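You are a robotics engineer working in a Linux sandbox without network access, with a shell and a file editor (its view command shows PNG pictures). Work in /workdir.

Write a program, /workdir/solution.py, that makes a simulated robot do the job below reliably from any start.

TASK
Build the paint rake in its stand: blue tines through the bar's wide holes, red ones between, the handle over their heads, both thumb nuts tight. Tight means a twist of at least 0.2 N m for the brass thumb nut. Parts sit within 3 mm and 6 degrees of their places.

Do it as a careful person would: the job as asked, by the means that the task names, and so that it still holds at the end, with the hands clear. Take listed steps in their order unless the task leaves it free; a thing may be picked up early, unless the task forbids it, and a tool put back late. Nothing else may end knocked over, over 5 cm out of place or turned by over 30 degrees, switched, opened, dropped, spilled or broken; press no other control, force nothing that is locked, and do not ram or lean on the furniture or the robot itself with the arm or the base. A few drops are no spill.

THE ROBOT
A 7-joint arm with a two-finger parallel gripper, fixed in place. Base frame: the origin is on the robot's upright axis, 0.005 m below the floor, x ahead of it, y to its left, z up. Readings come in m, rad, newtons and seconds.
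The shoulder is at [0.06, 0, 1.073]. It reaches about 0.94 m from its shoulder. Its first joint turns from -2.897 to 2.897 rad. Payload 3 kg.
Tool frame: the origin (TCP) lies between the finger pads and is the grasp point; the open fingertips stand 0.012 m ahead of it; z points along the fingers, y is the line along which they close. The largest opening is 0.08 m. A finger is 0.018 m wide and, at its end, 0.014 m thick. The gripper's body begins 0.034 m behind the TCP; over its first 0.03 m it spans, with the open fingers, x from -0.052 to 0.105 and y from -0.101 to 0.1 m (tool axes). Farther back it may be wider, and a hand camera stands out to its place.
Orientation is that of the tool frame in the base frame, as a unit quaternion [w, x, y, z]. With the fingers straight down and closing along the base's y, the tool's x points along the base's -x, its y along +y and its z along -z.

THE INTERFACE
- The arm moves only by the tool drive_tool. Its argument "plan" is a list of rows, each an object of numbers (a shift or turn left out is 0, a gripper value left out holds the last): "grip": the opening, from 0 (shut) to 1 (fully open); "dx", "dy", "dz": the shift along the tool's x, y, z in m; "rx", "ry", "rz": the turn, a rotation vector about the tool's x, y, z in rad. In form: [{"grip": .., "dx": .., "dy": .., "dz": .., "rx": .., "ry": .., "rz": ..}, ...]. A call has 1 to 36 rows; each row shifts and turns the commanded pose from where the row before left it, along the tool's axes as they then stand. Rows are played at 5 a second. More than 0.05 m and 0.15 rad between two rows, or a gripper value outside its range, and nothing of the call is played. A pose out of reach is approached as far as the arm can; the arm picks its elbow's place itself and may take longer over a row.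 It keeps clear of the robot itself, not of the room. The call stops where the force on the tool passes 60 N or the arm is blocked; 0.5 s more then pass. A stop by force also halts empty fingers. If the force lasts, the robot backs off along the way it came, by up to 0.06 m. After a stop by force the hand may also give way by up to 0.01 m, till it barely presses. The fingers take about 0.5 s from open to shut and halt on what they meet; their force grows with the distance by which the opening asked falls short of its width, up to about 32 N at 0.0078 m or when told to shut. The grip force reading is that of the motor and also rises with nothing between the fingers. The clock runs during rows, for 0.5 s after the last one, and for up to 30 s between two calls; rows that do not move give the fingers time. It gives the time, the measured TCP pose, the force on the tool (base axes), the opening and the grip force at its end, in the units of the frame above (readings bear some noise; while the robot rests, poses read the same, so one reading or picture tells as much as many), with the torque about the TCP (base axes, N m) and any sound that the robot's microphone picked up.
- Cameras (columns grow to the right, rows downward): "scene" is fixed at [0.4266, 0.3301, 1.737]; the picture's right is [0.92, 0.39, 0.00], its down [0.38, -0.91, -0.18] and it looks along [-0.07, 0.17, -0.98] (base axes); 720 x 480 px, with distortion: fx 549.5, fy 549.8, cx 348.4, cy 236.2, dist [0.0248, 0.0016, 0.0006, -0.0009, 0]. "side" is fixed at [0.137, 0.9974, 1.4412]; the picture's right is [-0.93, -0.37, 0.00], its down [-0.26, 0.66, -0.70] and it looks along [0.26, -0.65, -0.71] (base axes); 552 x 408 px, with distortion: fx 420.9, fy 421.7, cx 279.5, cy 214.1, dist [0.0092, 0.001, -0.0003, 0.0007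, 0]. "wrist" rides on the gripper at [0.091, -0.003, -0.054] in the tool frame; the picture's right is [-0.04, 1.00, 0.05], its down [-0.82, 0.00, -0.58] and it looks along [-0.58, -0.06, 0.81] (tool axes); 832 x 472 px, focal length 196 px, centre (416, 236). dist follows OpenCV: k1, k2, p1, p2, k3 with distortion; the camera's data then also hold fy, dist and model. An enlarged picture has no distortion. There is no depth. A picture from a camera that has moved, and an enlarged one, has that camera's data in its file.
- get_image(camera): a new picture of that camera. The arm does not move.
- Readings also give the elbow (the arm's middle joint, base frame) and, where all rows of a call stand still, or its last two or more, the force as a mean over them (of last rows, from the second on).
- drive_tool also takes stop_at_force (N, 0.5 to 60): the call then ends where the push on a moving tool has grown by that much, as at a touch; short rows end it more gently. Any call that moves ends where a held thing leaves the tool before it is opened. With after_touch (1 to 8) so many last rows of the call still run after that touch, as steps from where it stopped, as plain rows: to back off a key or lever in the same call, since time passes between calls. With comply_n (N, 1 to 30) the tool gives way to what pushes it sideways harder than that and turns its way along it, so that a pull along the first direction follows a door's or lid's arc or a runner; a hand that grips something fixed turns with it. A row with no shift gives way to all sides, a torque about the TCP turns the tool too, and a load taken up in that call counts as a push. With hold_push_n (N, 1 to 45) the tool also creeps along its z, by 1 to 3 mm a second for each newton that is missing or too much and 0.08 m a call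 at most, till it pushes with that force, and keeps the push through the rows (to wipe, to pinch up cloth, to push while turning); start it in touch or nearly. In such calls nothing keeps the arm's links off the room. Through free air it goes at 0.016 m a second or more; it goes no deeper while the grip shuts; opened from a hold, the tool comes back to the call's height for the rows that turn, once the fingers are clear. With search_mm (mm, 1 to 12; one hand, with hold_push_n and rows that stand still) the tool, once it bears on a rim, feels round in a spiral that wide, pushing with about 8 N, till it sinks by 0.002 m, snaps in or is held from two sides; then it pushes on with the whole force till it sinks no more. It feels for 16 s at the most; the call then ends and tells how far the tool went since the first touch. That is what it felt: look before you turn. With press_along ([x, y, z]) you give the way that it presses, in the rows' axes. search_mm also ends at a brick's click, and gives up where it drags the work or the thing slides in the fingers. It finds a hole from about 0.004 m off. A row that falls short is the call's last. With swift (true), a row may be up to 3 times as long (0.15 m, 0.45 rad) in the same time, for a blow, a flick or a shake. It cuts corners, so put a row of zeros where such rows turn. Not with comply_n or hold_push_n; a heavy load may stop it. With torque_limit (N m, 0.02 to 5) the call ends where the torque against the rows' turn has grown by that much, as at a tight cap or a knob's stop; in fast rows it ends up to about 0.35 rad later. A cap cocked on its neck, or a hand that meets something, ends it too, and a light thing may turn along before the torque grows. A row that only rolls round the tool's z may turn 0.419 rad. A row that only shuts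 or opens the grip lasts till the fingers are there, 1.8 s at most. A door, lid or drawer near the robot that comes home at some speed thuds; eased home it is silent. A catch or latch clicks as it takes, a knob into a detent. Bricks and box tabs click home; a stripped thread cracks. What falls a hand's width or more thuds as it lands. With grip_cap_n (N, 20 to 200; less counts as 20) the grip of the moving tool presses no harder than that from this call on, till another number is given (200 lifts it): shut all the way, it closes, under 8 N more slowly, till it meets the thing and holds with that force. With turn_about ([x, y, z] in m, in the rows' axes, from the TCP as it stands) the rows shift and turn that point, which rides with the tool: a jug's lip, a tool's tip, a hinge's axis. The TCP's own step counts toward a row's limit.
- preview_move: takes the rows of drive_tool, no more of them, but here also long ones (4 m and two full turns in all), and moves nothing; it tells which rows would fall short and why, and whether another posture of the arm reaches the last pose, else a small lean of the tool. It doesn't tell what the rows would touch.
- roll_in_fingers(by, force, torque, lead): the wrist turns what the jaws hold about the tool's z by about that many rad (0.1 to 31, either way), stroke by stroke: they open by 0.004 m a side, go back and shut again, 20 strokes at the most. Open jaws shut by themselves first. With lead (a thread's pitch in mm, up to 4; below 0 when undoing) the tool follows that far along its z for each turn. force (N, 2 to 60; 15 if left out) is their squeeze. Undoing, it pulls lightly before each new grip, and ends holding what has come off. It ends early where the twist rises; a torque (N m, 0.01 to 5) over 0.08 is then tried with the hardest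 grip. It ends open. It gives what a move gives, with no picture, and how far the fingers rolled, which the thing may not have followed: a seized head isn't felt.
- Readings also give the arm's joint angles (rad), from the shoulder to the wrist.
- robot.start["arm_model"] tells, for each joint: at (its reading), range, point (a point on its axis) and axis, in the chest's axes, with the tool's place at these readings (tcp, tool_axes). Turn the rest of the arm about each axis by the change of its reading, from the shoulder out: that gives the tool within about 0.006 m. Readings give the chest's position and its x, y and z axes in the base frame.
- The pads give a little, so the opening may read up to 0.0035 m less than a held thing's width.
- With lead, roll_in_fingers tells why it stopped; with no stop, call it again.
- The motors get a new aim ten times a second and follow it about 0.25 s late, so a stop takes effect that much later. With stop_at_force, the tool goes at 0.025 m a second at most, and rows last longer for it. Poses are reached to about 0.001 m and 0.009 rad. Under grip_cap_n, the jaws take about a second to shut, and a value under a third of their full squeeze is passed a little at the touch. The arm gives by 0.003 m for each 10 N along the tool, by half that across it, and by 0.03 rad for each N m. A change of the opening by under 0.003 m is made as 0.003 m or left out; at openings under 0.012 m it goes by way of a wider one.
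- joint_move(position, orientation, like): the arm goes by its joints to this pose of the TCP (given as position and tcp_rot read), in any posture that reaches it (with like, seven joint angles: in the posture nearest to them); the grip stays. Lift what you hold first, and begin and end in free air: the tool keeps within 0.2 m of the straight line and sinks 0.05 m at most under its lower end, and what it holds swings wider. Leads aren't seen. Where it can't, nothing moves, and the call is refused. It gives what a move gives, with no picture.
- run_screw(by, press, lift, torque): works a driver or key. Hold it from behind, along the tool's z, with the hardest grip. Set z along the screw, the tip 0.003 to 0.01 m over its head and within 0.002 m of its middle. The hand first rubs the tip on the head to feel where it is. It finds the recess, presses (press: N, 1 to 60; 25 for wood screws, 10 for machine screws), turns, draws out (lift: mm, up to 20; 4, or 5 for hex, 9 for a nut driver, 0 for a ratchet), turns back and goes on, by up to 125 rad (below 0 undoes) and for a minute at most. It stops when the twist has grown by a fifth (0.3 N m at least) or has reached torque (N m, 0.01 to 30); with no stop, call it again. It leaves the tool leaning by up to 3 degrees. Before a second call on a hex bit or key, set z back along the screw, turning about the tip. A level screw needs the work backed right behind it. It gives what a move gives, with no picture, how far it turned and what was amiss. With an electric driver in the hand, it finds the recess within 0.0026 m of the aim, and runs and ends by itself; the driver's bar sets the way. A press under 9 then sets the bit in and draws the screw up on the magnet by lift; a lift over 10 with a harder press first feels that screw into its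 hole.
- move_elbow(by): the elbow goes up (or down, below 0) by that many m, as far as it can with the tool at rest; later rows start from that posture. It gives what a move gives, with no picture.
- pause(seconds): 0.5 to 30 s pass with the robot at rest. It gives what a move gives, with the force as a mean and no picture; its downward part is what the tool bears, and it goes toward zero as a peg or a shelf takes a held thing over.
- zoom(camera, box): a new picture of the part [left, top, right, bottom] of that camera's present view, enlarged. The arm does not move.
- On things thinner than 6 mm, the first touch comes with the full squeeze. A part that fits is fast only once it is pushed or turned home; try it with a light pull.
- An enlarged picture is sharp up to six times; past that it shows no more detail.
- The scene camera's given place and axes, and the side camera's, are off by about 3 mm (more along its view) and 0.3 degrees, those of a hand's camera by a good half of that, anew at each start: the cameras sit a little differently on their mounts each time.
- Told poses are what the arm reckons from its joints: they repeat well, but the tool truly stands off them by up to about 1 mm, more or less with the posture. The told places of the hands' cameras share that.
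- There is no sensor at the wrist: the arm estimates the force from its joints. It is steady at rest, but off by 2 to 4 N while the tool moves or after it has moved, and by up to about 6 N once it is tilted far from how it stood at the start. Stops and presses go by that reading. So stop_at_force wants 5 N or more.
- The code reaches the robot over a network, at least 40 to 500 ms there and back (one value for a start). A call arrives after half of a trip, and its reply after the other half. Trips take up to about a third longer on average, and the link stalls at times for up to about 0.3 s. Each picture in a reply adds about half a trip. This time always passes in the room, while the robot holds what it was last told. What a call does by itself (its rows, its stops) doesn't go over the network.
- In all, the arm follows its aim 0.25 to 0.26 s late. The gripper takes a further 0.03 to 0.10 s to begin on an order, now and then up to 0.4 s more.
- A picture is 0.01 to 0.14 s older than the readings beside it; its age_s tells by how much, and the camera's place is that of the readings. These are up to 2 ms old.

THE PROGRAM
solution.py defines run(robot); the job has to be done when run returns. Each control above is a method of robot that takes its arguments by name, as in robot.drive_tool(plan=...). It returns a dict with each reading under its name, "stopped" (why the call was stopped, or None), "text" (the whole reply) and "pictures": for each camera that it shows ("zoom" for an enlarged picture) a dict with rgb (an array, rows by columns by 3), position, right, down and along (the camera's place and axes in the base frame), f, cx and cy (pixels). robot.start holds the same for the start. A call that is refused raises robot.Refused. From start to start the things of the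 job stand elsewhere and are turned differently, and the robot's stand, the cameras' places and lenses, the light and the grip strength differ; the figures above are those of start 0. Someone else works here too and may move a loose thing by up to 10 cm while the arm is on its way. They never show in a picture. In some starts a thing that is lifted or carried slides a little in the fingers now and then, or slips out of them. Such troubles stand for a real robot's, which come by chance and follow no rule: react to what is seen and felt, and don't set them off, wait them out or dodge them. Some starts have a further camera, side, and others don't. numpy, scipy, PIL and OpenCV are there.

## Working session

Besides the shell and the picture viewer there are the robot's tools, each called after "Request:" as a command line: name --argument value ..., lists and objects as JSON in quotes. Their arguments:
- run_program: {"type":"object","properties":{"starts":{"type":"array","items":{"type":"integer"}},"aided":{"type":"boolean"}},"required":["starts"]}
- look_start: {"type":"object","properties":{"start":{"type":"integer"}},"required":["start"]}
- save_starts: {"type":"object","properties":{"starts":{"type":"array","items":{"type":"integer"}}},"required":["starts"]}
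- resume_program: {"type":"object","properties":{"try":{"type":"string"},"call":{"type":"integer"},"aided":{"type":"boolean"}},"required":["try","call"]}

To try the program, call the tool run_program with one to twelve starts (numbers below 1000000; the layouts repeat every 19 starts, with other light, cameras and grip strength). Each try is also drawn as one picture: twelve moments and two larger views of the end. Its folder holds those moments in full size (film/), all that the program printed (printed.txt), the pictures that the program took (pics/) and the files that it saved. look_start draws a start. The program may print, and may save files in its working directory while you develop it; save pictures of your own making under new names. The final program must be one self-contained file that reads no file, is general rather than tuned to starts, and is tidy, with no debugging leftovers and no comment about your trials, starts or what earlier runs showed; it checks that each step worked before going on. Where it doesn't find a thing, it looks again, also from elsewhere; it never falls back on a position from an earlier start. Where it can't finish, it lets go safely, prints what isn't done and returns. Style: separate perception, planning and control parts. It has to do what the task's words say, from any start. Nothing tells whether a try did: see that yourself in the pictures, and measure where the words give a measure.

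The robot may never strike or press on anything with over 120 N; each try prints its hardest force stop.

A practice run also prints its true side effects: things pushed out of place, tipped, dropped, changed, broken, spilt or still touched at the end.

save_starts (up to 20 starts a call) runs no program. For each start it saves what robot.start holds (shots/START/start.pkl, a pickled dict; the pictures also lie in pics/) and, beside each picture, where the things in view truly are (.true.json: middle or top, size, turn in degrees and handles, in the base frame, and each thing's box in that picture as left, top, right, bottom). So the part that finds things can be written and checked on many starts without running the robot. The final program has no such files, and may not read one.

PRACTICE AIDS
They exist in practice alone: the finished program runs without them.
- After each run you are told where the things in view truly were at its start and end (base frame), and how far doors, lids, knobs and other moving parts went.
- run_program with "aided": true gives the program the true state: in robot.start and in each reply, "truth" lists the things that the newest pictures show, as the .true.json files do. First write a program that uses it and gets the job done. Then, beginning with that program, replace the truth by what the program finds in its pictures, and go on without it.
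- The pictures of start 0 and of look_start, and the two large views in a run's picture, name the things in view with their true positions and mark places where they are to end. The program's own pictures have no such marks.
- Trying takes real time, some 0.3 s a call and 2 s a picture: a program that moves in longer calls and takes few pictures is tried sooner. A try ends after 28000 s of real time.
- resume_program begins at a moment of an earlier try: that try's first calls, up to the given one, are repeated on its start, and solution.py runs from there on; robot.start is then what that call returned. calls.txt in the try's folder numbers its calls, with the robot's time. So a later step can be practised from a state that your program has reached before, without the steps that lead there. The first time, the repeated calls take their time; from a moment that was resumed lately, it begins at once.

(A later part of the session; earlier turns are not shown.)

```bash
                factors[1] * bar.scale)


def held_part(view, kind, grip, scale):
    """The part in the fingers.  It may have slid or swung since it was seen at `grip`."""
    def after(slip):
        slide, sink, swing = slip
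        tool = view.hand.pose.nudged((slide, 0, sink, 0, swing, 0))
        return fit([view], Part(SHAPES[kind], tool @ grip, scale), HELD[kind], 3)

    best = after((0, 0, 0))
    slides = (0, -6, 6) if kind in ("bar", "handle") else (0, -3, 3)
    for swing, sink, slide in product((0, -0.08, 0.08, -0.18, 0.18, -0.3, 0.3), (0, 4, 8), slides):
        if best.support > 0.72:
            break
        best = max(best, after((slide, sink, swing)), key=lambda part: part.support)
    return best


def raised_points(views, table):
    """Points of whatever stands on the table, from three views a little apart."""
    first, *others = views
    rows, columns = first.rgb.shape[:2]
    pixels = np.stack(np.meshgrid(np.arange(columns), np.arange(rows)), -1)
    anchors = np.float32(list(product((0.3 * columns, 0.7 * columns), (0.1 * rows, 0.5 * rows))))
    heights = np.arange(-30, 180, 5)
    images = [cv2.GaussianBlur(np.sqrt(view.rgb + 4), (0, 0), 0.7) for view in views]
    images = [image - cv2.blur(image, (15, 15)) for image in images]
    costs = np.zeros((len(heights), rows, columns), np.float32)
    for cost, height in zip(costs, heights):
        for view, image in zip(others, images[1:]):
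            warp = cv2.getPerspectiveTransform(np.float32(view.project(first.on_level(anchors, table + height))), anchors)
            cost += cv2.blur(np.abs(cv2.warpPerspective(image, warp, (columns, rows)) - images[0]).sum(-1), (7, 7))
    best = heights[costs.argmin(0)]
    rival = np.where(np.abs(heights[:, None, None] - best) > 20, costs, np.inf).min(0)
    sure = (best > 25) & (best < heights[-1]) & (rival > 1.6 * costs.min(0) + 0.1)
    sure = cv2.erode(sure.astype(np.uint8), np.ones((3, 3))) > 0
    points = first.on_level(pixels[sure], table + best[sure][:, None])
    return 4 * np.unique(np.round(points[first.shows(points)] / 4), axis=0)


EOF
cat > src/50_planning.py <<'EOF'
# =============================================================================
# Planning
# =============================================================================

SHOULDER = np.array([60.0, 0.0, 1073.0])
WRIST_BACK, WRIST_ASIDE = 207, 88       # from the TCP to the centre of the wrist
EASY_REACH, FULL_REACH = 706, 715       # from the shoulder to the centre of the wrist
ROLL_MIDDLE, ROLL_RANGE = 0.785, 2.6    # of the last joint, counted from the arm's bearing
FINGERS_DOWN = np.diag([-1.0, 1.0, -1.0])
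CAMERA = Box((20, 112), (-18, 18), (-100, -44))
WIDEST = 80


def bearing(point):
    return float(np.arctan2(point[1] - SHOULDER[1], point[0] - SHOULDER[0]))


def tool_at(position, facing, pitch=0.0):
    """Fingers down and the camera looking towards `facing`; a pitch lifts the camera."""
    return Pose(turn(Z * facing) @ FINGERS_DOWN @ turn(Y * pitch), np.array(position, float))


def wrist_roll(position, facing):
    """How far the last joint is from the middle of its range."""
    return wrap(facing - bearing(position) - ROLL_MIDDLE)


def facing_and_lean(tool):
    """The tool's yaw, unwrapped as the last joint demands, and the turn that leans it."""
    axis = np.cross(-Z, tool.R[:, 2])
    lean = unit(axis) * np.arctan2(length(axis), -tool.R[2, 2])
    facing = Pose(turn(-lean) @ tool.R @ FINGERS_DOWN).yaw
    return bearing(tool.p) + ROLL_MIDDLE + wrist_roll(tool.p, facing), lean


def facing_along(part):
    """That direction along a part which leaves the last joint more room."""
    return min((part.pose.yaw, part.pose.yaw + np.pi), key=lambda yaw: abs(wrist_roll(part.pose.p, yaw)))


def facing_across(part):
    """That direction across a part which leads away from the robot."""
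    return bearing(part.pose.p) + wrap(part.pose.yaw + np.pi / 2 - bearing(part.pose.p), np.pi)


def turned_towards(part, yaw):
    """A part that is the same from both ends, with its x axis nearest to a yaw."""
    flipped = abs(wrap(part.pose.yaw - yaw)) > np.pi / 2
    return part.placed(part.pose @ Pose(turn(Z * np.pi * flipped)))


def stretch(tool):
    """How far the wrist's centre is from the shoulder."""
    axis = tool.R[:, 2]
    inwards = SHOULDER - tool.p + WRIST_BACK * axis
    return length(inwards - WRIST_ASIDE * unit(inwards - (inwards @ axis) * axis))


def within_reach(tool, reach=EASY_REACH):
    """The pose, drawn towards the robot as far as the arm needs."""
    for _ in range(500):
        if stretch(tool) > reach:
            tool = tool.shifted(-2 * heading(bearing(tool.p)))
    return tool


def pull_needed(points):
    """The shift that brings the farthest of some points within reach of the upright tool."""
    tool = max((tool_at(point, 0) for point in points), key=stretch)
    return np.zeros(3) if stretch(tool) < FULL_REACH else within_reach(tool).p - tool.p


def path(start, end, stride):
    """Poses from one pose to another, at most `stride` and a small turn apart."""
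    (facing0, lean0), (facing1, lean1) = facing_and_lean(start), facing_and_lean(end)
    swing = abs(facing1 - facing0) + length(lean1 - lean0)
    count = int(max(length(end.p - start.p) / stride, swing / 0.14)) + 1
    return [Pose(turn(lean0 + t * (lean1 - lean0)) @ tool_at(end.p, facing0 + t * (facing1 - facing0)).R,
                 start.p + t * (end.p - start.p)) for t in np.arange(1, count + 1) / count]


def spin(start, angle, stride=0.41):
    """Poses that only roll the tool about its own axis."""
    count = int(abs(angle) / stride) + 1
    return [start @ Pose(turn(Z * angle * t)) for t in np.arange(1, count + 1) / count]


def viewpoint(target, facing, height, ahead=0.25):
    """The tool `height` above a point, which the camera sees `ahead` of straight down (a slope)."""
    return within_reach(tool_at(target + Z * height + heading(facing) * (90 - ahead * (height + 54)), facing))


def calibration_poses(bar):
    """Shifted, leant and turned views of the bar, which between them fix the camera's mount."""
    top, facing = bar.at(Z * BAR_TOP), facing_across(bar)
    middle = viewpoint(top, facing, 150)
    poses = [viewpoint(top, facing - 1.2, 150, 0.55)] if wrist_roll(top, facing) > 1.2 - ROLL_RANGE else []
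    poses += [within_reach(middle.nudged(step)) for step in (
        (0, -110, 0, 0, 0, 0), (0, -55, 0, -0.35, 0, 0), (0, 55, 0, 0.35, 0, 0), (0, 110, 0, 0, 0, 0))]
    return poses + [viewpoint(top, facing + angle, 150, 0.55) for angle in (1.2, 2.4)]


def distance_to(box, points):
    """Distances from points to a box, below zero inside it."""
    beyond = np.maximum(box.low - points, points - box.high)
    return np.linalg.norm(np.maximum(beyond, 0), axis=1) + np.minimum(beyond.max(1), 0)


def clearance(tool, opening, obstacles):
    """The least distance from the hand to some points as it comes down to a pose."""
    near = obstacles[np.linalg.norm((obstacles - tool.p)[:, :2], axis=1) < 190]
    boxes = hand_model(tool, opening).shape + [CAMERA]
    points = tool.inverse()(np.vstack([near, near - Z * 25, near - Z * 60]))
    points = points[points[:, 2] < 40]
    return min(distance_to(box, points).min(initial=100) for box in boxes)


def best_option(options, obstacles):
    """Of (tool pose, opening, drawback) options, the best for room, reach and drawback."""
    def strain(option):
        tool, _, drawback = option
        roll = abs(wrist_roll(tool.p, facing_and_lean(tool)[0]))
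        return (drawback + max(stretch(tool) - EASY_REACH, 0) + 200 * max(stretch(tool) - FULL_REACH, 0)
                + 10000 * max(roll - ROLL_RANGE, 0))

    best, least = None, np.inf
    for option in sorted(options, key=strain):
        if strain(option) >= least:
            break
        room = clearance(*option[:2], obstacles)
        cost = strain(option) + 30 * max(4 - room, 0) + 0.5 * max(20 - room, 0)
        if cost < least:
            best, least = option, cost
    trace('      option', best[0], best[1], 'stretch', stretch(best[0]), 'room', clearance(*best[:2], obstacles), 'cost', least)
    return best[:2]


def lowest_grasp(pitch):
    """How high the TCP is when the fingers' lowest corner is a millimetre off the ground."""
    return 1 + FINGERTIP * np.cos(pitch) + 9 * abs(np.sin(pitch))


def lengthwise_grasps(part, width, foot, offsets):
    """Grasps across a long part, `offsets` ahead of its middle; the first offset is the best."""
    return [(tool_at(part.at(Z * foot) + Z * lowest_grasp(pitch) + heading(facing) * offset, facing, pitch),
             width * part.scale[1] + 16,
             0.2 * abs(offset - offsets[0]) + 4 * abs(wrist_roll(part.pose.p, facing)) + 300 * abs(pitch))
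            for facing, offset, pitch in product((part.pose.yaw, part.pose.yaw + np.pi), offsets, (0, -0.2, 0.2))]


def upright_grasps(part, opening, facing):
    """Grasps of a round part from all sides; `facing` is the best."""
    point = part.pose.p + Z * lowest_grasp(0)
    return [(tool_at(point, yaw), opening, 2 * abs(wrist_roll(point, yaw) - wrist_roll(point, facing)))
            for yaw in facing + np.radians(np.arange(0, 360, 10))]


def leaning_grasps(part, opening, offsets=(0,)):
    """Grasps of a round part beyond the upright tool's reach, which may be off centre."""
    facings = bearing(part.pose.p) + np.radians(np.arange(0, 360, 6))
    return [(tool_at(part.pose.p + Z * lowest_grasp(pitch), facing, pitch).nudged((0, offset, 0, 0, 0, 0)),
             min(opening + 2 * abs(offset), WIDEST), 15 * abs(pitch) + 0.5 * abs(offset))
            for facing, pitch, offset in product(facings, np.arange(-0.4, 0.81, 0.1), offsets)]


def free_arc(point, opening, obstacles):
    """The widest range of facings (least, most) through which the upright hand can turn at a point."""
    facings = bearing(point) + ROLL_MIDDLE + np.linspace(-2.3, 2.3, 47)
    rooms = np.array([clearance(tool_at(point, facing), opening, obstacles) for facing in facings])
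    free = np.flatnonzero(rooms >= min(3, np.median(rooms)))
    arc = max(np.split(free, np.flatnonzero(np.diff(free) > 1) + 1), key=len)
    return facings[arc[0]], facings[arc[-1]]


def probing_offsets(step):
    """Where to try a fit: at the aim, then in rings round it."""
    rings = [step * ring * heading(angle + ring) for ring in (1, 1.8) for angle in np.arange(6) * np.pi / 3]
    return [np.zeros(3)] + rings


EOF
cat > src/60_control.py <<'EOF'
# =============================================================================
# Control: the robot
# =============================================================================

class Failure(Exception):
    """A step could not be done."""


def require(condition, complaint):
    if not condition:
        raise Failure(complaint)


class Robot:
    """The robot's controls in millimetres and absolute poses."""

    def __init__(self, api):
        self.api = api
        self.reply = api.pause(seconds=0.5)
        self.aim = self.pose
        self.grip = self.opening
        self.mount_error = np.zeros(6)
        self.lens = make_view(api.get_image(camera="wrist")["pictures"]["wrist"], self.hand)
        self.mount = self.pose.inverse() @ self.lens.camera

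    @property
    def pose(self):
        w, *xyz = self.reply["tcp_rot"]
        return Pose(Rotation.from_quat([*xyz, w]).as_matrix(), 1000 * np.array(self.reply["position"]))

    @property
    def opening(self):
        return 1000 * self.reply["opening"]

    @property
    def hand(self):
        return hand_model(self.pose, self.opening)

    @property
    def holds(self):
        return self.grip == 0 and self.opening > 1

    def look_from_above(self):
        return make_view(self.api.get_image(camera="scene")["pictures"]["scene"], self.hand)

    def look(self, points=None, margin=12):
        """A picture of the hand camera, enlarged to hold the points with a margin in pixels."""
        size = np.array(self.lens.rgb.shape[1::-1])
        share, middle = 1.0, size / 2
        if points is not None:
            pixels = np.clip(replace(self.lens, camera=self.pose @ self.mount).project(points), 0, size)
            share = max(*(np.ptp(pixels, axis=0) + 2 * margin) / size, 1 / 6)
            middle = (pixels.min(0) + pixels.max(0)) / 2
        if share > 0.9:
            picture = self.api.get_image(camera="wrist")["pictures"]["wrist"]
        else:
            corner = np.clip(middle - share * size / 2, 0, size * (1 - share))
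            box = [int(value) for value in (*corner, *(corner + share * size))]
            picture = self.api.zoom(camera="wrist", box=box)["pictures"]["zoom"]
        view = make_view(picture, self.hand)
        hand = hand_model(view.camera @ self.mount.inverse(), self.opening)
        return replace(view, hand=hand).corrected(self.mount_error)

    def play(self, poses, **options):
        """Drives through the poses.  Tells whether the way was free."""
        held = self.holds
        for first in range(0, len(poses), 36):
            rows, aim = [], self.aim
            for pose in poses[first:first + 36]:
                step, aim = aim.inverse() @ pose, pose
                numbers = np.round([*step.p / 1000, *turn_vector(step.R), min(self.grip / WIDEST, 1)], 7)
                rows.append(dict(zip(("dx", "dy", "dz", "rx", "ry", "rz", "grip"), numbers.tolist())))
            self.reply = self.api.drive_tool(plan=rows, **options)
            self.aim = aim
            if self.reply["stopped"] or length(self.pose.p - aim.p) > 6:
                self.aim = self.pose
                return False
        return True

    def move(self, *goals, opening=None, stride=40):
        """Moves through free air and learns a little of how the arm stands off its aim."""
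        self.grip = self.grip if opening is None else opening
        legs = [pose for start, end in zip((self.aim, *goals), goals) for pose in path(start, end, stride)]
        require(self.play(legs + [goals[-1]]), "a move was cut short")
        error = self.aim.inverse() @ self.pose
        trace('      moved', error.p, turn_vector(error.R) * 1000)
        self.aim = self.aim.nudged(0.4 * np.concatenate([error.p, turn_vector(error.R)]))

    def travel(self, goal, level, opening=None):
        """Goes up to at least `level`, across, and to the goal."""
        level = max(level, min(self.aim.p[2], goal.p[2]))
        up, over = (pose.at_height(max(level, pose.p[2])) for pose in (self.aim, goal))
        if opening is not None and opening > self.grip + 1 and self.aim.p[2] < level - 5:
            self.move(up)
        self.move(up, over, goal, opening=opening)

    def settle(self, goal, points, tolerance):
        """Comes down to the goal until some points of the tool lie right, seen from above."""
        self.move(goal.shifted(Z * 5), goal)
        for _ in range(5):
            error = np.linalg.norm((self.pose(points) - goal(points))[:, :2], axis=1).max()
            trace('    settle', error)
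            if error < tolerance:
                return
            self.move(goal.shifted(Z * 5), goal)

    def feel(self, goal, stride=1.0, force=7):
        """Goes slowly to the goal, or until a touch.  Tells whether it got there."""
        return self.play(path(self.aim, goal, stride), stop_at_force=force)

    def rise(self, by, stride=20):
        self.move(self.aim.shifted(Z * by), stride=stride)

    def set_jaws(self, opening):
        self.grip = opening
        self.play([self.aim])

    def swing_to(self, goal):
        """Rolls the tool on the spot to the facing of a pose close by, and goes there."""
        self.play(spin(self.aim, facing_and_lean(self.aim)[0] - facing_and_lean(goal)[0]))
        self.move(goal)

    def stroke(self, angle, stride, opening, limit):
        """Grips, turns clockwise and lets go.  Returns the turn and the twist held at its end."""
        self.set_jaws(0)
        facing = facing_and_lean(self.pose)[0]
        pressed = self.aim.shifted(-Z * 0.8)
        self.play([pressed] + spin(pressed, angle, stride), torque_limit=limit)
        require(self.holds, "there is no nut between the fingers")
        moment = self.reply["moment"][2]
        self.set_jaws(opening)
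        trace('    stroke', facing - facing_and_lean(self.pose)[0], 'twist', moment - self.reply["moment"][2])
        return facing - facing_and_lean(self.pose)[0], moment - self.reply["moment"][2]


EOF
cat > src/65_bench.py <<'EOF'
# =============================================================================
# Control: looking for things
# =============================================================================

class Bench:
    """Knows where things were last seen, and takes the camera there to look again."""

    def __init__(self, robot):
        self.robot = robot
        self.table = robot.pose.p[2] - 300
        self.scale = np.ones(3)
        self.middle = robot.pose.at_height(self.table).p
        self.seen = {}              # the things on the table, by kind
        self.bar = None             # once it is in the stand
        self.fitted = []            # (kind, seat) of what sits on the bar
        self.clutter = np.zeros((0, 3))
        self.spots = []             # places known to be on the table

    def level(self, hang=FINGERTIP):
        """The height at which the tool, with something hanging below it, clears the work."""
        return self.table + max(125, (SEAT + BAR_TOP + HEAD_TOP + GRIP_TOP) * self.scale[2] + hang + 5)

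    def rake(self):
        return [self.bar.carrying(kind, seat) for kind, seat in self.fitted]

    def things(self):
        things = list(chain(*self.seen.values()))
        things += [block.carrying("head", seat) for block in self.seen.get("block", ()) for seat in BLOCK_SEATS]
        return things + ([self.bar, self.bar.carrying("stand", -Z * SEAT)] + self.rake() if self.bar else [])

    def obstacles(self, target=None):
        """Points of everything on the table but the target."""
        return np.vstack([self.clutter] + [thing.hull() for thing in self.things() if target is None
                                           or length(thing.pose.p - target.pose.p) > 6])

    def sweep(self, height):
        """Wide views of both cameras, with the hand at several places above the work."""
        facing = bearing(self.middle)
        for aside, back in ((0, 0), (-250, 0), (250, 0), (0, 200), (-400, 200), (400, 200)):
            target = self.middle + aside * heading(facing + np.pi / 2) - back * heading(facing)
            if length((target - SHOULDER)[:2]) > 350:
                self.robot.travel(viewpoint(target, bearing(target), height), self.table + height)
                yield self.robot.look()
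                yield self.robot.look_from_above()

    def find_bar(self, overview):
        """The bar at its true height and size, from two views of it."""
        for view in chain([overview], self.sweep(300)):
            for rough in sight_bar(view, self.table, self.scale, 0.35)[:1]:
                self.robot.move(viewpoint(rough.pose.p, facing_across(rough), 300), opening=WIDEST)
                closer = self.robot.look()
                for again in sight_bar(closer, self.table, self.scale, 0.35):
                    bar = triangulate((view, rough), (closer, again))
                    trace('bar', closer, bar)
                    if bar:
                        return bar
        raise Failure("the bar was not found")

    def survey(self):
        """Measures the table's height, the kit's size and the camera's mount, and maps the bench."""
        robot = self.robot
        robot.mount_error = np.zeros(6)
        overview = robot.look_from_above()
        bar, sightings = self.find_bar(overview), []
        for pose in calibration_poses(bar):
            robot.move(pose)
            view = robot.look(bar.corners(), 25)
            for found in sight_bar(view, bar.pose.p[2], bar.scale, 0.15, bar)[:1]:
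                found = fit([view], found, freedom(3, 3, 3, 0.01, 0.01, 0.02, 0.02, 0.1), 3)
                bar = turned_towards(found, bar.pose.yaw)
                sightings.append((view, bar))
                trace('  sighting', view, bar)
        require(len(sightings) >= 5, "the bar was lost from sight")
        robot.mount_error, bar = calibrate(sightings)
        trace('calibrated', robot.mount_error[:3], robot.mount_error[3:] * 1000, bar, bar.scale * 100)
        require(bar.support > 0.6, "the views of the bar disagree")
        self.table, self.scale, self.middle = bar.pose.p[2], bar.scale, bar.pose.p
        self.seen = {kind: detect(overview, kind, self.middle, self.scale)[:count]
                     for kind, count in (("stand", 1), ("handle", 1), ("block", 1), ("nut", 2))}
        self.seen["bar"] = [bar]
        trace('survey', overview, *chain(*self.seen.values()))
        stand = self.locate("stand")
        self.middle = stand.pose.p
        self.map_clutter(viewpoint(self.middle, facing_across(stand), 270, 0))

    def map_clutter(self, pose):
        views = []
        for shift in ((0, 0, 0), (0, 35, 0), (35, 0, 0)):
            self.robot.move(pose @ Pose(p=np.array(shift, float)))
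            views.append(self.robot.look())
            trace('  scan', views[-1])
        points = raised_points(views, self.table)
        self.clutter = points[KDTree(self.obstacles()[:, :2]).query(points[:, :2])[0] > 20]
        trace('clutter', len(points), len(self.clutter))

    def inspect(self, kind, guess, facing):
        """Looks closely at the place where a part was seen.  Returns the part, or None."""
        robot = self.robot
        robot.travel(viewpoint(guess.pose.p, facing, 200 if robot.holds else 165), self.level(),
                     None if robot.holds else WIDEST)
        view = robot.look(guess.corners(), 30)
        found = confirmed(view, kind, [guess])
        if not found or found[0].support < 0.7:
            found = detect(view, kind, guess.pose.p, self.scale)
        trace('inspect', kind, view, *(found or [None, guess]))
        return fit([view], found[0], LYING, 2) if found else None

    def guesses(self, kind):
        """Where a part may be: where it was last seen, near there, or anywhere on the bench."""
        if self.seen.get(kind):
            last = self.seen[kind].pop(0)
            yield last
            yield from detect(self.robot.look(), kind, last.pose.p, self.scale)[:2]
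        for view in self.sweep(270):
            yield from detect(view, kind, self.robot.pose.at_height(self.table).p, self.scale)[:2]

    def locate(self, kind, facing=None):
        """A part of this kind on the table, freshly measured."""
        for guess in self.guesses(kind):
            usual = bearing(guess.pose.p) if kind == "nut" else facing_across(guess)
            part = self.inspect(kind, guess, usual if facing is None else facing)
            if part:
                others = [nut for nut in self.seen["nut"] if length(nut.pose.p - part.pose.p) > 20]
                self.seen[kind] = [part] + (others if kind == "nut" else [])
                return part
        raise Failure(f"the {kind} was not found")

    def track_bar(self, view, *others):
        """Follows the bar in the stand.  Tells whether the view shows it where it was."""
        bar = fit([view], self.bar, freedom(2, 2, 0.5, yaw=0.02), 2.5, self.rake() + list(others))
        trace('  track bar', view, bar, self.bar.pose.inverse()(bar.pose.p))
        if bar.support > 0.5:
            self.bar = bar
        return bar.support > 0.5

    def inspect_rake(self):
        """A view of the whole rake, which is looked for if the stand has been moved."""
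        robot = self.robot
        for _ in range(2):
            pose = viewpoint(self.bar.pose.p, facing_across(self.bar), 140 if robot.holds else 105, 0.35)
            robot.travel(pose, self.level(), None if robot.holds else WIDEST)
            stand = self.bar.carrying("stand", -Z * SEAT)
            view = robot.look(np.vstack([stand.corners(), self.bar.corners()]))
            stand = fit([view], stand, LYING, 4, [self.bar] + self.rake())
            trace('  track stand', view, stand)
            if stand.support > 0.35 and self.track_bar(view, stand):
                return view
            self.seen["loaded stand"] = [self.bar.carrying("loaded stand", -Z * SEAT)]
            stand = turned_towards(self.locate("loaded stand"), self.bar.pose.yaw)
            self.bar, self.seen["loaded stand"] = stand.carrying("bar", Z * SEAT), []
        raise Failure("the bar is not in the stand")


EOF
cat > src/70_job.py <<'EOF'
# =============================================================================
# Control: the job
# =============================================================================

ATTEMPTS = 5
TWIST_ASKED, TWIST_AIMED = 0.2, 0.28    # N m
THREAD_PITCH = 1.0


class Job:
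    def __init__(self, robot):
        self.robot = robot
        self.bench = Bench(robot)
        self.load = None        # the kind of part in the fingers
        self.grip = None        # its pose in the tool's frame
        self.stock = {}         # the colour of the tine in each seat of the block

    def steps(self):
        return ([("finding the parts", self.bench.survey), ("the bar in the stand", self.seat_bar)]
                + [(f"tine {number} ({tine_colour(x)})", partial(self.set_tine, x))
                   for number, x in enumerate(HOLE_XS[::-1], 1)]
                + [("the handle", self.lay_handle),
                   ("the first nut", partial(self.start_nut, STUD_XS[0], 1.0)),
                   ("the second nut", partial(self.start_nut, STUD_XS[1], 0.4)),
                   ("tightening the nuts", self.tighten_nuts)])

    def work(self, steps):
        """Does the steps in order.  Returns those that are not done."""
        for index, (name, step) in enumerate(steps):
            trace('STEP', name, self)
            for _ in range(ATTEMPTS):
                try:
                    step()
                    break
                except (Failure, self.robot.api.Refused) as trouble:
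                    print(f"{name}: {trouble}")
                    trace('TROUBLE', name, trouble)
                    self.back_off()
            else:
                return steps[index:]
        return []

    def back_off(self):
        """Draws the hand up out of the work."""
        robot = self.robot
        robot.play([robot.aim] * 3)
        if not robot.holds:
            self.load = None
        robot.play(path(robot.aim, robot.aim.at_height(max(self.level(), robot.aim.p[2])), 15))

    def withdraw(self):
        """Puts down what the hand still holds and takes it well clear of the work."""
        try:
            if self.load:
                self.set_down()
        except (Failure, self.robot.api.Refused):
            self.robot.feel(self.robot.aim.at_height(self.bench.table), stride=4)
            self.release()
        clear = self.robot.aim.at_height(max(self.bench.table + 260, self.robot.aim.p[2]))
        self.robot.play(path(self.robot.aim, clear, 25))

    # ---- handling ----------------------------------------------------------

    def held(self, tool):
        return Part(SHAPES[self.load], tool @ self.grip, self.bench.scale)

    def level(self):
        return self.bench.level(max(self.held(Pose()).corners()[:, 2].max() - 10, FINGERTIP) if self.load else FINGERTIP)

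    def pick(self, kind, part, options):
        """Takes a part by the best of some grasps, after a last look at it."""
        robot, bench = self.robot, self.bench
        grasp, opening = best_option(options, bench.obstacles(part))
        robot.travel(grasp.shifted(Z * 28), self.level(), opening)
        view = robot.look(part.corners())
        seen = fit([view], part, freedom(3, 3, 0.2, yaw=0.03 * (kind in ("bar", "handle"))), 3)
        trace('  last look', view, seen, seen.pose.p - part.pose.p)
        require(seen.support > 0.5 and (kind not in SHAFT_RADII or head_colour(view, seen) == kind),
                "the part is no longer where it was")
        grasp = seen.pose @ part.pose.inverse() @ grasp
        reached = robot.play(path(robot.aim, grasp.shifted(Z * 18), 4) + path(grasp.shifted(Z * 18), grasp, 4), stop_at_force=8)
        require(reached or robot.pose.p[2] < grasp.p[2] + 2, "something is in the fingers' way")
        robot.set_jaws(0)
        width = {"bar": BAR_WIDTH, "handle": GRIP_WIDTH, "nut": 2 * NUT_RADIUS}.get(kind, 2 * HEAD_RADIUS)
        if abs(robot.opening - width * bench.scale[1]) > 3:
            robot.set_jaws(opening)
            raise Failure("the fingers missed the part")
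        axes = turn(Z * Pose(robot.pose.R @ FINGERS_DOWN).yaw)
        grip = robot.pose.inverse() @ Pose(axes, seen.pose.p)
        self.load, self.grip = kind, Pose(grip.R, grip.p * [1, 0, 1])
        if kind in bench.seen:
            bench.seen[kind] = bench.seen[kind][1:]
            bench.spots += list(seen.at([(x, 0, 0) for x in range(-100, 101, 20)])) if kind != "nut" else []

    def release(self):
        self.robot.set_jaws(self.robot.opening + 12)
        self.load = None

    def look_at_load(self, points=None):
        """Measures how the part sits in the fingers.  Returns the view and the part."""
        robot = self.robot
        require(robot.holds, "the part slipped out of the fingers")
        view = robot.look(None if points is None else np.vstack([self.held(robot.pose).corners(), points]))
        part = held_part(view, self.load, self.grip, self.bench.scale)
        trace('  in hand', view, part, self.grip.p, (view.hand.pose.inverse() @ part.pose).p, np.degrees(turn_vector((view.hand.pose.inverse() @ part.pose).R @ FINGERS_DOWN)))
        if part.support > 0.4:
            self.grip = view.hand.pose.inverse() @ part.pose
        return view, self.held(view.hand.pose)

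    def set_down(self):
        """Stands what the hand holds on a free place of the table, well within reach."""
        robot, bench = self.robot, self.bench
        yaw, obstacles = (robot.pose @ self.grip).yaw, bench.obstacles()
        crowd = KDTree(obstacles[:, :2])
        tools = [upright(spot, yaw) @ self.grip.inverse() for spot in bench.spots]
        goal, _ = best_option([(tool, robot.opening + 12, max(110 - crowd.query(self.held(tool).hull()[:, :2])[0].min(), 0)
                                + max(stretch(tool_at(tool.p, 0)) - 650, 0)) for tool in tools], obstacles)
        hang = goal.p[2] - self.held(goal).corners()[:, 2].min()
        robot.travel(goal.at_height(bench.table + hang + 12), self.level())
        robot.feel(goal.shifted(-Z * 3), stride=2)
        self.release()
        robot.rise(30)
        return self.grip, goal

    def place_long_part(self, seat, headroom, find_seat):
        """Brings the bar or the handle down on its seat, which is measured from beside it."""
        robot = self.robot
        for offset in probing_offsets(0.9)[:7]:
            seat = turned_towards(seat, self.held(robot.pose).pose.yaw)
            beside = (seat.pose @ self.grip.inverse()).shifted(Z * (headroom + 15) - 55 * heading(facing_across(seat)))
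            robot.travel(beside, beside.p[2])
            seat = turned_towards(find_seat(*self.look_at_load()), seat.pose.yaw)
            goal = (seat.pose @ self.grip.inverse()).shifted(offset)
            robot.move(goal.shifted(Z * (headroom + 15)))
            robot.settle(goal.shifted(Z * (headroom + 3)), self.grip([(-110, 0, 0), (110, 0, 0)]), 0.45)
            robot.feel(goal.shifted(-Z * 4), stride=1.5)
            trace('  down', robot.pose.p - goal.p)
            _, part = self.look_at_load()
            if np.abs((part.corners() - seat.corners())[:, 2]).max() < 3.5:
                return seat
            robot.move(robot.aim.at_height(goal.p[2] + headroom + 20), stride=10)
        raise Failure("the part does not go down on its seat")

    # ---- the bar -----------------------------------------------------------

    def seat_bar(self):
        robot, bench = self.robot, self.bench

        def find_seat(view, bar):
            stand = fit([view], bench.seen["stand"][0], LYING, 3, [bar])
            trace('  stand again', view, stand, stand.pose.p - bench.seen["stand"][0].pose.p)
            require(stand.support > 0.4, "the stand is no longer where it was")
            bench.seen["stand"] = [stand]
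            return stand.carrying("bar", Z * SEAT)

        if self.load or not bench.seen["stand"]:
            bench.locate("stand", facing_along(self.held(robot.pose)) if self.load else None)
        if not self.load:
            bar = bench.locate("bar", facing_along(bench.seen["stand"][0]))
            self.pick("bar", bar, lengthwise_grasps(bar, BAR_WIDTH, 0.5, [0, *range(-60, 61, 5)]))
        headroom = (STAND_TOP - SEAT) * bench.scale[2]
        seat = self.place_long_part(bench.seen["stand"][0].carrying("bar", Z * SEAT), headroom, find_seat)
        pull = pull_needed(seat.at([(x, 0, NUT_SEAT + FINGERTIP) for x in STUD_XS]))
        if pull.any():
            robot.feel(robot.aim.shifted(pull), stride=0.4, force=40)
        seat = self.held(robot.pose)
        self.release()
        bench.bar, bench.seen["stand"] = seat.placed(upright(seat.pose.p, seat.pose.yaw)), []
        bar = fit([bench.inspect_rake()], bench.bar, RESTING, 3)
        trace('bar seated', bar, bar.pose.p[2] - bench.table - SEAT * bench.scale[2])
        require(np.abs(bar.at([(x, 0, -SEAT) for x in STUD_XS])[:, 2] - bench.table).max() < 2.5,
                "the bar lies on the stand's rim")

    # ---- the tines ---------------------------------------------------------

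    def take_stock(self, facing):
        block = self.bench.locate("block", facing)
        view = self.robot.look(block.corners())
        self.stock = {seat: head_colour(view, block.carrying("head", seat)) for seat in BLOCK_SEATS}
        trace('stock', view, block, self.stock)

    def fetch_tine(self, colour, facing):
        robot, bench = self.robot, self.bench
        if colour not in self.stock.values():
            self.take_stock(facing)
        stock, self.stock = self.stock, {}
        heads = {seat: bench.seen["block"][0].carrying("head", seat) for seat in stock if stock[seat]}
        seats = sorted(heads, key=lambda seat: length(heads[seat].pose.p - SHOULDER))
        require(colour in stock.values(), f"there is no {colour} tine in the block")
        pull = pull_needed([head.pose.p + Z * FINGERTIP for head in heads.values()])
        if pull.any():
            self.pick(stock[seats[0]], heads[seats[0]], leaning_grasps(heads[seats[0]], 24))
            robot.feel(robot.aim.shifted(pull), stride=0.5, force=25)
            self.release()
            raise Failure("the block was out of reach and has been drawn nearer")
        seat = next(seat for seat in seats if stock[seat] == colour)
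        self.pick(colour, heads[seat], upright_grasps(heads[seat], 24, facing))
        self.stock = {**stock, seat: None}
        self.grip = Pose(FINGERS_DOWN, self.grip.p * Z)
        robot.rise(SHAFT * bench.scale[2] + 8)

    def insert_tine(self, x):
        robot, bench = self.robot, self.bench
        shaft = Z * SHAFT * bench.scale[2]

        def seated():
            return upright(bench.bar.at((x, 0, BAR_TOP)), bench.bar.pose.yaw) @ self.grip.inverse()

        robot.travel(seated().shifted(shaft + Z * 12), self.level())
        for offset in [np.zeros(3)] + probing_offsets(2.0):
            view, tine = self.look_at_load(bench.bar.at([(x - 35, y, BAR_TOP) for y in (-20, 20)]))
            require(bench.track_bar(view, tine), "the stand is no longer where it was")
            goal = seated()
            robot.settle(goal.shifted(shaft + Z * 2 + offset), self.grip([-shaft]), 0.5)
            robot.feel(goal.shifted(shaft - Z * 10 + offset))
            if robot.pose.p[2] < (goal.p + shaft)[2] - 5:
                robot.feel(goal.shifted(shaft - Z * 14), stride=2, force=12)
                robot.feel(goal.shifted(-Z * 1.5), stride=3, force=12)
                trace('  tine down', robot.pose.p - goal.p)
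                if robot.pose.p[2] < goal.p[2] + 15:
                    return
            robot.move(robot.aim.at_height((goal.p + shaft)[2] + 12), stride=10)
        raise Failure("the tine does not go into its hole")

    def set_tine(self, x):
        robot, bench, colour = self.robot, self.bench, tine_colour(x)
        if self.load:
            bench.inspect_rake()
        else:
            self.fetch_tine(colour, bench.bar.pose.yaw)
        self.insert_tine(x)
        self.release()
        robot.rise(30)
        seat = bench.bar.carrying("head", (x, 0, BAR_TOP))
        view = robot.look(seat.corners(), 25)
        head = fit([view], seat, freedom(0.7, 0.7, 2), 3)
        trace('tine set', view, head, seat.pose.inverse()(head.pose.p))
        require(head.support > 0.5 and head_colour(view, head) == colour, "the tine is not in its hole")
        bench.fitted.append(("head", (x, 0, BAR_TOP)))

    # ---- the handle --------------------------------------------------------

    def lay_handle(self):
        bench, place = self.bench, (0, 0, BAR_TOP + HEAD_TOP)

        def find_seat(view, handle):
            require(bench.track_bar(view, handle), "the stand is no longer where it was")
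            return bench.bar.carrying("handle", place)

        bench.inspect_rake()
        if not self.load:
            handle = bench.locate("handle")
            self.pick("handle", handle, lengthwise_grasps(handle, GRIP_WIDTH, 16, [-15, -25, 0, 15]))
        headroom = (STUD_TOP - place[2]) * bench.scale[2]
        self.place_long_part(bench.bar.carrying("handle", place), headroom, find_seat)
        self.release()
        bench.fitted.append(("handle", place))
        view = bench.inspect_rake()
        seat = bench.bar.carrying("handle", place)
        handle = fit([view], seat, RESTING, 3)
        trace('handle seated', view, handle, seat.pose.inverse()(handle.pose.p))
        require(handle.support > 0.5 and np.abs(handle.corners() - seat.corners()).max() < 3,
                "the handle does not lie on the tines' heads")

    # ---- the nuts ----------------------------------------------------------

    def fetch_nut(self, facing):
        bench = self.bench
        opening = 2 * NUT_RADIUS * bench.scale[0] + 14
        nut = bench.locate("nut")
        if pull_needed([nut.pose.p + Z * FINGERTIP]).any():
            self.pick("nut", nut, leaning_grasps(nut, opening, (0, -10, 10, -20, 20)))
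            grip, tool = self.set_down()
            bench.seen["nut"].insert(0, nut.placed(upright((tool @ grip).p, 0)))
            nut = bench.locate("nut")
        self.pick("nut", nut, upright_grasps(nut, opening, facing))
        self.grip = Pose(FINGERS_DOWN, self.grip.p * Z)

    def slip_on_nut(self, x):
        """Lowers the nut over its stud until it meets the thread."""
        robot, bench = self.robot, self.bench
        facing, views = facing_across(bench.bar), []
        stud = bench.bar.carrying("stud", (x, 0, 0))
        for turned in (-0.6, 0.6):
            robot.travel(upright(stud.at(Z * STUD_TOP) + Z * 22, facing + turned) @ self.grip.inverse(), self.level())
            views.append(self.look_at_load(stud.corners())[0])
        found = fit(views, stud, freedom(2, 2, 1), 2.5)
        trace('  stud', views[0], found, found.pose.p - stud.pose.p)
        trace('  stud', views[1], found)
        require(found.support > 0.4, "the stand is no longer where it was")
        for offset in probing_offsets(1.1):
            goal = upright(found.at(Z * STUD_TOP) + offset, facing + turned) @ self.grip.inverse()
            robot.settle(goal.shifted(Z * 3), self.grip([(0, 0, 0)]), 0.35)
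            robot.feel(goal.shifted(-Z * 17))
            trace('  nut down', robot.pose.p - goal.p)
            if robot.holds and robot.pose.p[2] < goal.p[2] - 5:
                bench.bar = bench.bar.placed(bench.bar.pose.shifted((found.pose.p - stud.pose.p) * [1, 1, 0]))
                return
            robot.move(goal.shifted(Z * 8))
            self.look_at_load(stud.corners())
        raise Failure("the nut does not go over its stud")

    def nut_on_stud(self, guess):
        """The nut on a stud, measured from where the hand is."""
        view = self.robot.look(guess.corners(), 20)
        nuts = [fit([view], guess.placed(guess.pose.shifted(Z * rise)), freedom(2, 2, 3), 3) for rise in (0, -4, 4)]
        nut = max(nuts, key=lambda nut: nut.support)
        trace('  nut on stud', view, nut, 'gap', self.bench.bar.pose.inverse()(nut.pose.p)[2] - NUT_SEAT * nut.scale[2], view.hand.pose.inverse()(nut.pose.p))
        require(nut.support > 0.6, "the nut is not on its stud")
        return nut

    def turn_nut(self, nut, angle, stride=0.41, limit=0.35):
        """One stroke on a nut between the open fingers.  Returns the nut and the twist reached."""
        opening = 2 * NUT_RADIUS * nut.scale[0] + 8
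        point = nut.pose.p + Z * (FINGERTIP + 2.5)
        least, most = free_arc(point, opening, self.bench.obstacles(nut))
        angle = min(angle, most - least)
        self.robot.swing_to(tool_at(point, np.clip(facing_and_lean(self.robot.aim)[0], least + angle, most)))
        turned, twist = self.robot.stroke(angle, stride, opening, limit)
        return nut.placed(nut.pose.shifted(-Z * THREAD_PITCH * turned / (2 * np.pi))), twist

    def start_nut(self, x, slack):
        """Runs a nut down to `slack` above the handle, which one tight nut alone would lever up."""
        robot, bench = self.robot, self.bench
        if self.load:
            bench.inspect_rake()
        else:
            self.fetch_nut(facing_across(bench.bar))
        self.slip_on_nut(x)
        nut = self.held(robot.pose)
        nut = nut.placed(upright(nut.pose.p, 0))
        self.load = None
        robot.stroke(1.5, 0.2, 2 * NUT_RADIUS * nut.scale[0] + 8, 0.35)
        for _ in range(6):
            nut = self.nut_on_stud(nut)
            goal = bench.bar.at((x, 0, NUT_SEAT))[2] + slack
            if nut.pose.p[2] < goal + 0.3:
                bench.fitted.append(("nut", (x, 0, NUT_SEAT)))
                return
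            goal = max(goal, nut.pose.p[2] - 2.9)
            for _ in range(12):
                if nut.pose.p[2] > goal + 0.1:
                    nut, twist = self.turn_nut(nut, 2 * np.pi * (nut.pose.p[2] - goal) / THREAD_PITCH)
        raise Failure("the nut does not run down its thread")

    def tighten_nut(self, x):
        """Turns a nut until it resists.  Returns the twists measured after each stroke."""
        robot, bench = self.robot, self.bench
        nut = bench.bar.carrying("nut", (x, 0, NUT_SEAT))
        facing = facing_across(bench.bar) + 1.0
        robot.travel(tool_at(nut.pose.p + Z * 38, facing), self.level(), 2 * NUT_RADIUS * nut.scale[0] + 8)
        nut = self.nut_on_stud(nut)
        require(robot.feel(tool_at(nut.pose.p + Z * (FINGERTIP + 2.5), facing), stride=4, force=9),
                "something is in the fingers' way")
        twists = []
        while len(twists) < 20 and max(twists, default=0) < TWIST_AIMED and sum(t > TWIST_ASKED for t in twists) < 4:
            nut, twist = self.turn_nut(nut, 1.2 if twists and twists[-1] < 0.1 else 0.5, 0.12, 0.6)
            twists.append(twist)
        self.nut_on_stud(nut)
        trace('tightened', x, np.array(twists))
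        return twists

    def tighten_nuts(self):
        """Tightens the nuts in turn until both are found tight as they stand."""
        tight = 0
        for visit in range(8):
            twists = self.tighten_nut(STUD_XS[visit % 2])
            tight = 0 if max(twists) < TWIST_ASKED else tight + 1 if twists[0] >= TWIST_ASKED else 1
            if tight >= 2 and visit >= 2:
                return
        raise Failure("the nuts do not stay tight")


def run(robot):
    job = Job(Robot(robot))
    left = job.work(job.steps())
    job.withdraw()
    print("Not done: " + ", ".join(name for name, _ in left) if left else "The rake is built and both nuts are tight.")
EOF
sed -i 's/^from scipy.spatial.transform/from scipy.spatial import KDTree\nfrom scipy.spatial.transform/' src/10_geometry.py
python3 - <<'EOF'
s=open('/workdir/dev/tracer.py').read()
s=s.replace("2 * (v.hand.shape[-2].low[1] + .5)","2 * v.hand.shape[-3].low[1]")
s=s.replace("def _fmt(a):\n","""def _src(a):
    if isinstance(a, Part): return f"Part(SHAPES[{_kind(a)!r}],{_src(a.pose)},{_src(a.scale)})"
    if isinstance(a, Pose): return f"Pose({_src(a.R)},{_src(a.p)})"
    if isinstance(a, np.ndarray): return f"np.array({a.tolist()}).reshape({a.shape})"
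    if isinstance(a, dict): return '{' + ','.join(f'{k!r}:{_src(v)}' for k, v in a.items() if k not in ('robot', 'bench')) + '}'
    if isinstance(a, list): return '[' + ','.join(map(_src, a)) + ']'
    if isinstance(a, tuple): return '(' + ''.join(_src(b) + ',' for b in a) + ')'
    return repr(a)
def _fmt(a):
    if isinstance(a, Job):
        open(f"state_{_S['calls']}.txt", 'w').write(_src((vars(a), vars(a.bench), a.robot.mount_error, a.robot.grip, a.robot.aim)))
        return f"at call {_S['calls']} real {_time.time() - _S['t0']:.0f} cpu {_time.process_time():.0f}"
""")
s=s.replace("_S = dict(log=None, pics=0, calls=0,","_S = dict(t0=_time.time(), log=None, pics=0, calls=globals().get('_CALL0', 0),")
s=s.replace("dict(tag=args[0],","dict(tag=args[0].strip(),")
s=s.replace("'chest', 'mean force')","'chest', 'mean force', 'stopped')").replace("['STOP', r['stopped']]","['STOP', r['stopped'].replace('the force on the tool changed by as much as was asked', 'TOUCH').split('; the commanded')[0]]")
open('/workdir/dev/tracer.py','w').write(s)
EOF
cat > resume.py <<'EOF'
# resume.py RUN 'step name prefix' : builds a solution.py that goes on from that step of an earlier try
import sys,re,glob,os
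d=glob.glob(f"/workdir/runs/{sys.argv[1].replace('_','_start')}")[0]
m=re.search(r'^STEP (%s.*?) at call (\d+)'%re.escape(sys.argv[2]),open(d+'/log.txt').read(),re.M)
name,call=m.group(1),int(m.group(2))
n=int(sys.argv[3]) if len(sys.argv)>3 else 99
open('/workdir/dev/resume_extra.py','w').write(f'''

_CALL0 = {call}
def run(robot):
    job = Job(Robot(robot))
    j, b, job.robot.mount_error, job.robot.grip, job.robot.aim = {open(d+f'/state_{call}.txt').read()}
    vars(job).update(j); vars(job.bench).update(b)
    if 'before' in globals(): before(job)
    steps = job.steps()
    left = job.work(steps[[n for n, _ in steps].index({name!r}):][:{n}])
    job.withdraw()
    print('left', [n for n, _ in left])
''')
os.system('/workdir/build.sh dev /workdir/dev/resume_extra.py '+' '.join(sys.argv[4:]));print(os.path.basename(d),call)
EOF
cat > lg.sh <<'EOF'
#!/bin/bash
# lg.sh RUN [pattern] : the log without calls
f=$(ls -d /workdir/runs/${1/_/_start})/log.txt
grep -vE '^  #|^  truth|^      moved|^    settle|sighting|  scan' $f | grep -E "${2:-.}" | cut -c1-${W:-230}
EOF
chmod +x lg.sh; ./build.sh dev; cat dev/det.py; timeout 500 python3 dev/det.py scene stand,block,nut,handle 0 2>&1 | tail -30
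```

```text
exec(open('/workdir/dev/tools.py').read())
cam=sys.argv[1];slack=float(sys.argv[3])
for kind in sys.argv[2].split(','):
    good=[];bad=[];miss=[];errs=[];t0=time.time()
    for s in range(59):
        st=pickle.load(open(f'shots/{s}/start.pkl','rb'));T=truth(s)
        v=make_view(st['pictures'][cam],hand_model(tool_of(st),80))
        sd=true_parts(T,'stand')[0]
        tp=[p.pose.p for p in true_parts(T,kind)] if kind!='block' else [np.mean([p.pose.p for p in true_parts(T,'head')],0)]
        D=detect(v,kind,true_parts(T,"bar")[0].pose.p,sd.scale)[:2 if kind=="nut" else 1]
        for d in D:
            e=min(length((d.pose.p-p)[:2]) for p in tp)
            if e<14: good.append(d.support);errs.append(e)
            else: bad.append((s,round(float(d.support),2),round(e)))
        for p in tp:
            if not any(length((d.pose.p-p)[:2])<14 for d in D): miss.append(s)
    print(kind,'t',round((time.time()-t0)/59,2),'support',np.percentile(good,[0,10,50,100]),'err',np.percentile(errs,[50,100]),'miss',miss,'bad',bad)
stand t 0.57 support [0.59 0.63 0.72 0.87] err [ 3.72 11.11] miss [] bad []
block t 0.38 support [0.61 0.73 0.9  1.  ] err [ 3.84 11.12] miss [7, 32, 42, 51] bad []
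nut t 0.52 support [0.72 0.95 0.96 1.  ] err [ 3.26 10.62] miss [29] bad []
handle t 0.4 support [0.65 0.82 0.93 1.  ] err [ 3.46 10.41] miss [] bad []
```

Request:
run_program --starts '[1,15]' --aided true

```text
start 1: the program ran to its end; ended at 263 s after 161 calls; force stops 0; side effects: none; picture: runs/014_start1/film.png
truly, at the start (base frame, m): grey rake stand middle [0.571, 0.33, 0.855], turned -63.0 degrees; rake bar middle [0.452, 0.329, 0.847], turned -58.0 degrees; broad blue tine middle [0.395, 0.508, 0.857], turned -4.0 degrees; fine red tine middle [0.371, 0.54, 0.857], turned -50.0 degrees; fine red tine middle [0.42, 0.477, 0.857], turned -81.0 degrees; fine red tine middle [0.43, 0.535, 0.857], turned -133.0 degrees; fine red tine middle [0.455, 0.504, 0.857], turned 88.0 degrees; broad blue tine middle [0.405, 0.567, 0.857], turned 116.0 degrees; rake handle middle [0.608, 0.064, 0.843], turned -62.0 degrees; brass thumb nut middle [0.73, 0.175, 0.831], turned -38.0 degrees; brass thumb nut middle [0.66, 0.08, 0.831], turned -85.0 degrees; tine block middle [0.413, 0.522, 0.848], turned -52.0 degrees; rubber dabber middle [0.671, 0.503, 0.87], turned -64.0 degrees
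truly, at the end (base frame, m): grey rake stand middle [0.571, 0.33, 0.855], turned -63.0 degrees; rake bar middle [0.572, 0.329, 0.9], turned -63.0 degrees; broad blue tine middle [0.54, 0.391, 0.875], turned 79.0 degrees; fine red tine middle [0.566, 0.342, 0.875], turned -50.0 degrees; fine red tine middle [0.553, 0.366, 0.875], turned -41.0 degrees; fine red tine middle [0.592, 0.292, 0.875], turned 7.0 degrees; fine red tine middle [0.579, 0.317, 0.875], turned -171.0 degrees; broad blue tine middle [0.605, 0.267, 0.875], turned -164.0 degrees; rake handle middle [0.608, 0.064, 0.843], turned -62.0 degrees; brass thumb nut middle [0.73, 0.175, 0.831], turned -38.0 degrees; brass thumb nut middle [0.66, 0.08, 0.831], turned -85.0 degrees; tine block middle [0.415, 0.521, 0.848], turned -53.0 degrees; teaspoon middle [0.609, 0.614, 0.836], turned -60.0 degrees; rubber dabber middle [0.671, 0.503, 0.87], turned -64.0 degrees; fork middle [0.651, 0.612, 0.839], turned -64.0 degrees; tool tray middle [0.679, 0.604, 0.833], turned -64.0 degrees
tine 6 (blue): the tine is not in its hole
tine 6 (blue): there is no blue tine in the block
tine 6 (blue): there is no blue tine in the block
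tine 6 (blue): there is no blue tine in the block
tine 6 (blue): there is no blue tine in the block
Not done: tine 6 (blue), the handle, the first nut, the second nut, tightening the nuts

start 15: the program ran to its end; ended at 674 s after 426 calls; force stops 0; side effects: none; picture: runs/014_start15/film.png
truly, at the start (base frame, m): grey rake stand middle [0.6, 0.527, 0.749], turned -14.0 degrees; rake bar middle [0.446, 0.485, 0.741], turned -33.0 degrees; broad blue tine middle [0.38, 0.667, 0.751], turned 47.0 degrees; fine red tine middle [0.351, 0.695, 0.751], turned 27.0 degrees; fine red tine middle [0.409, 0.638, 0.751], turned -63.0 degrees; fine red tine middle [0.411, 0.698, 0.751], turned -59.0 degrees; fine red tine middle [0.44, 0.67, 0.751], turned 15.0 degrees; broad blue tine middle [0.382, 0.727, 0.751], turned -121.0 degrees; rake handle middle [0.731, 0.285, 0.738], turned -29.0 degrees; brass thumb nut middle [0.794, 0.453, 0.725], turned -9.0 degrees; brass thumb nut middle [0.826, 0.403, 0.725], turned -177.0 degrees
truly, at the end (base frame, m): grey rake stand middle [0.59, 0.517, 0.749], turned -15.0 degrees; rake bar middle [0.589, 0.517, 0.793], turned -15.0 degrees; broad blue tine middle [0.52, 0.536, 0.769], turned -23.0 degrees; fine red tine middle [0.575, 0.521, 0.769], turned 46.0 degrees; fine red tine middle [0.547, 0.527, 0.769], turned -45.0 degrees; fine red tine middle [0.629, 0.506, 0.769], turned -118.0 degrees; fine red tine middle [0.602, 0.513, 0.769], turned -14.0 degrees; broad blue tine middle [0.657, 0.499, 0.769], turned -120.0 degrees; rake handle middle [0.589, 0.517, 0.813], turned -15.0 degrees; brass thumb nut middle [0.687, 0.49, 0.81], turned -124.0 degrees; brass thumb nut middle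 [0.49, 0.543, 0.812], turned -88.0 degrees; rubber dabber middle [0.545, 0.664, 0.757], turned -73.0 degrees; plastic paint spreader middle [0.628, 0.696, 0.726], turned -71.0 degrees; tine block middle [0.395, 0.683, 0.742], turned -45.0 degrees; white-tipped stir stick middle [0.765, 0.594, 0.784], turned 156.0 degrees; fork middle [0.544, 0.773, 0.731], turned -73.0 degrees
the second nut: a move was cut short
the second nut: the nut is not on its stud
the second nut: the nut was not found
the second nut: the nut was not found
the second nut: the nut was not found
Not done: the second nut, tightening the nuts
```

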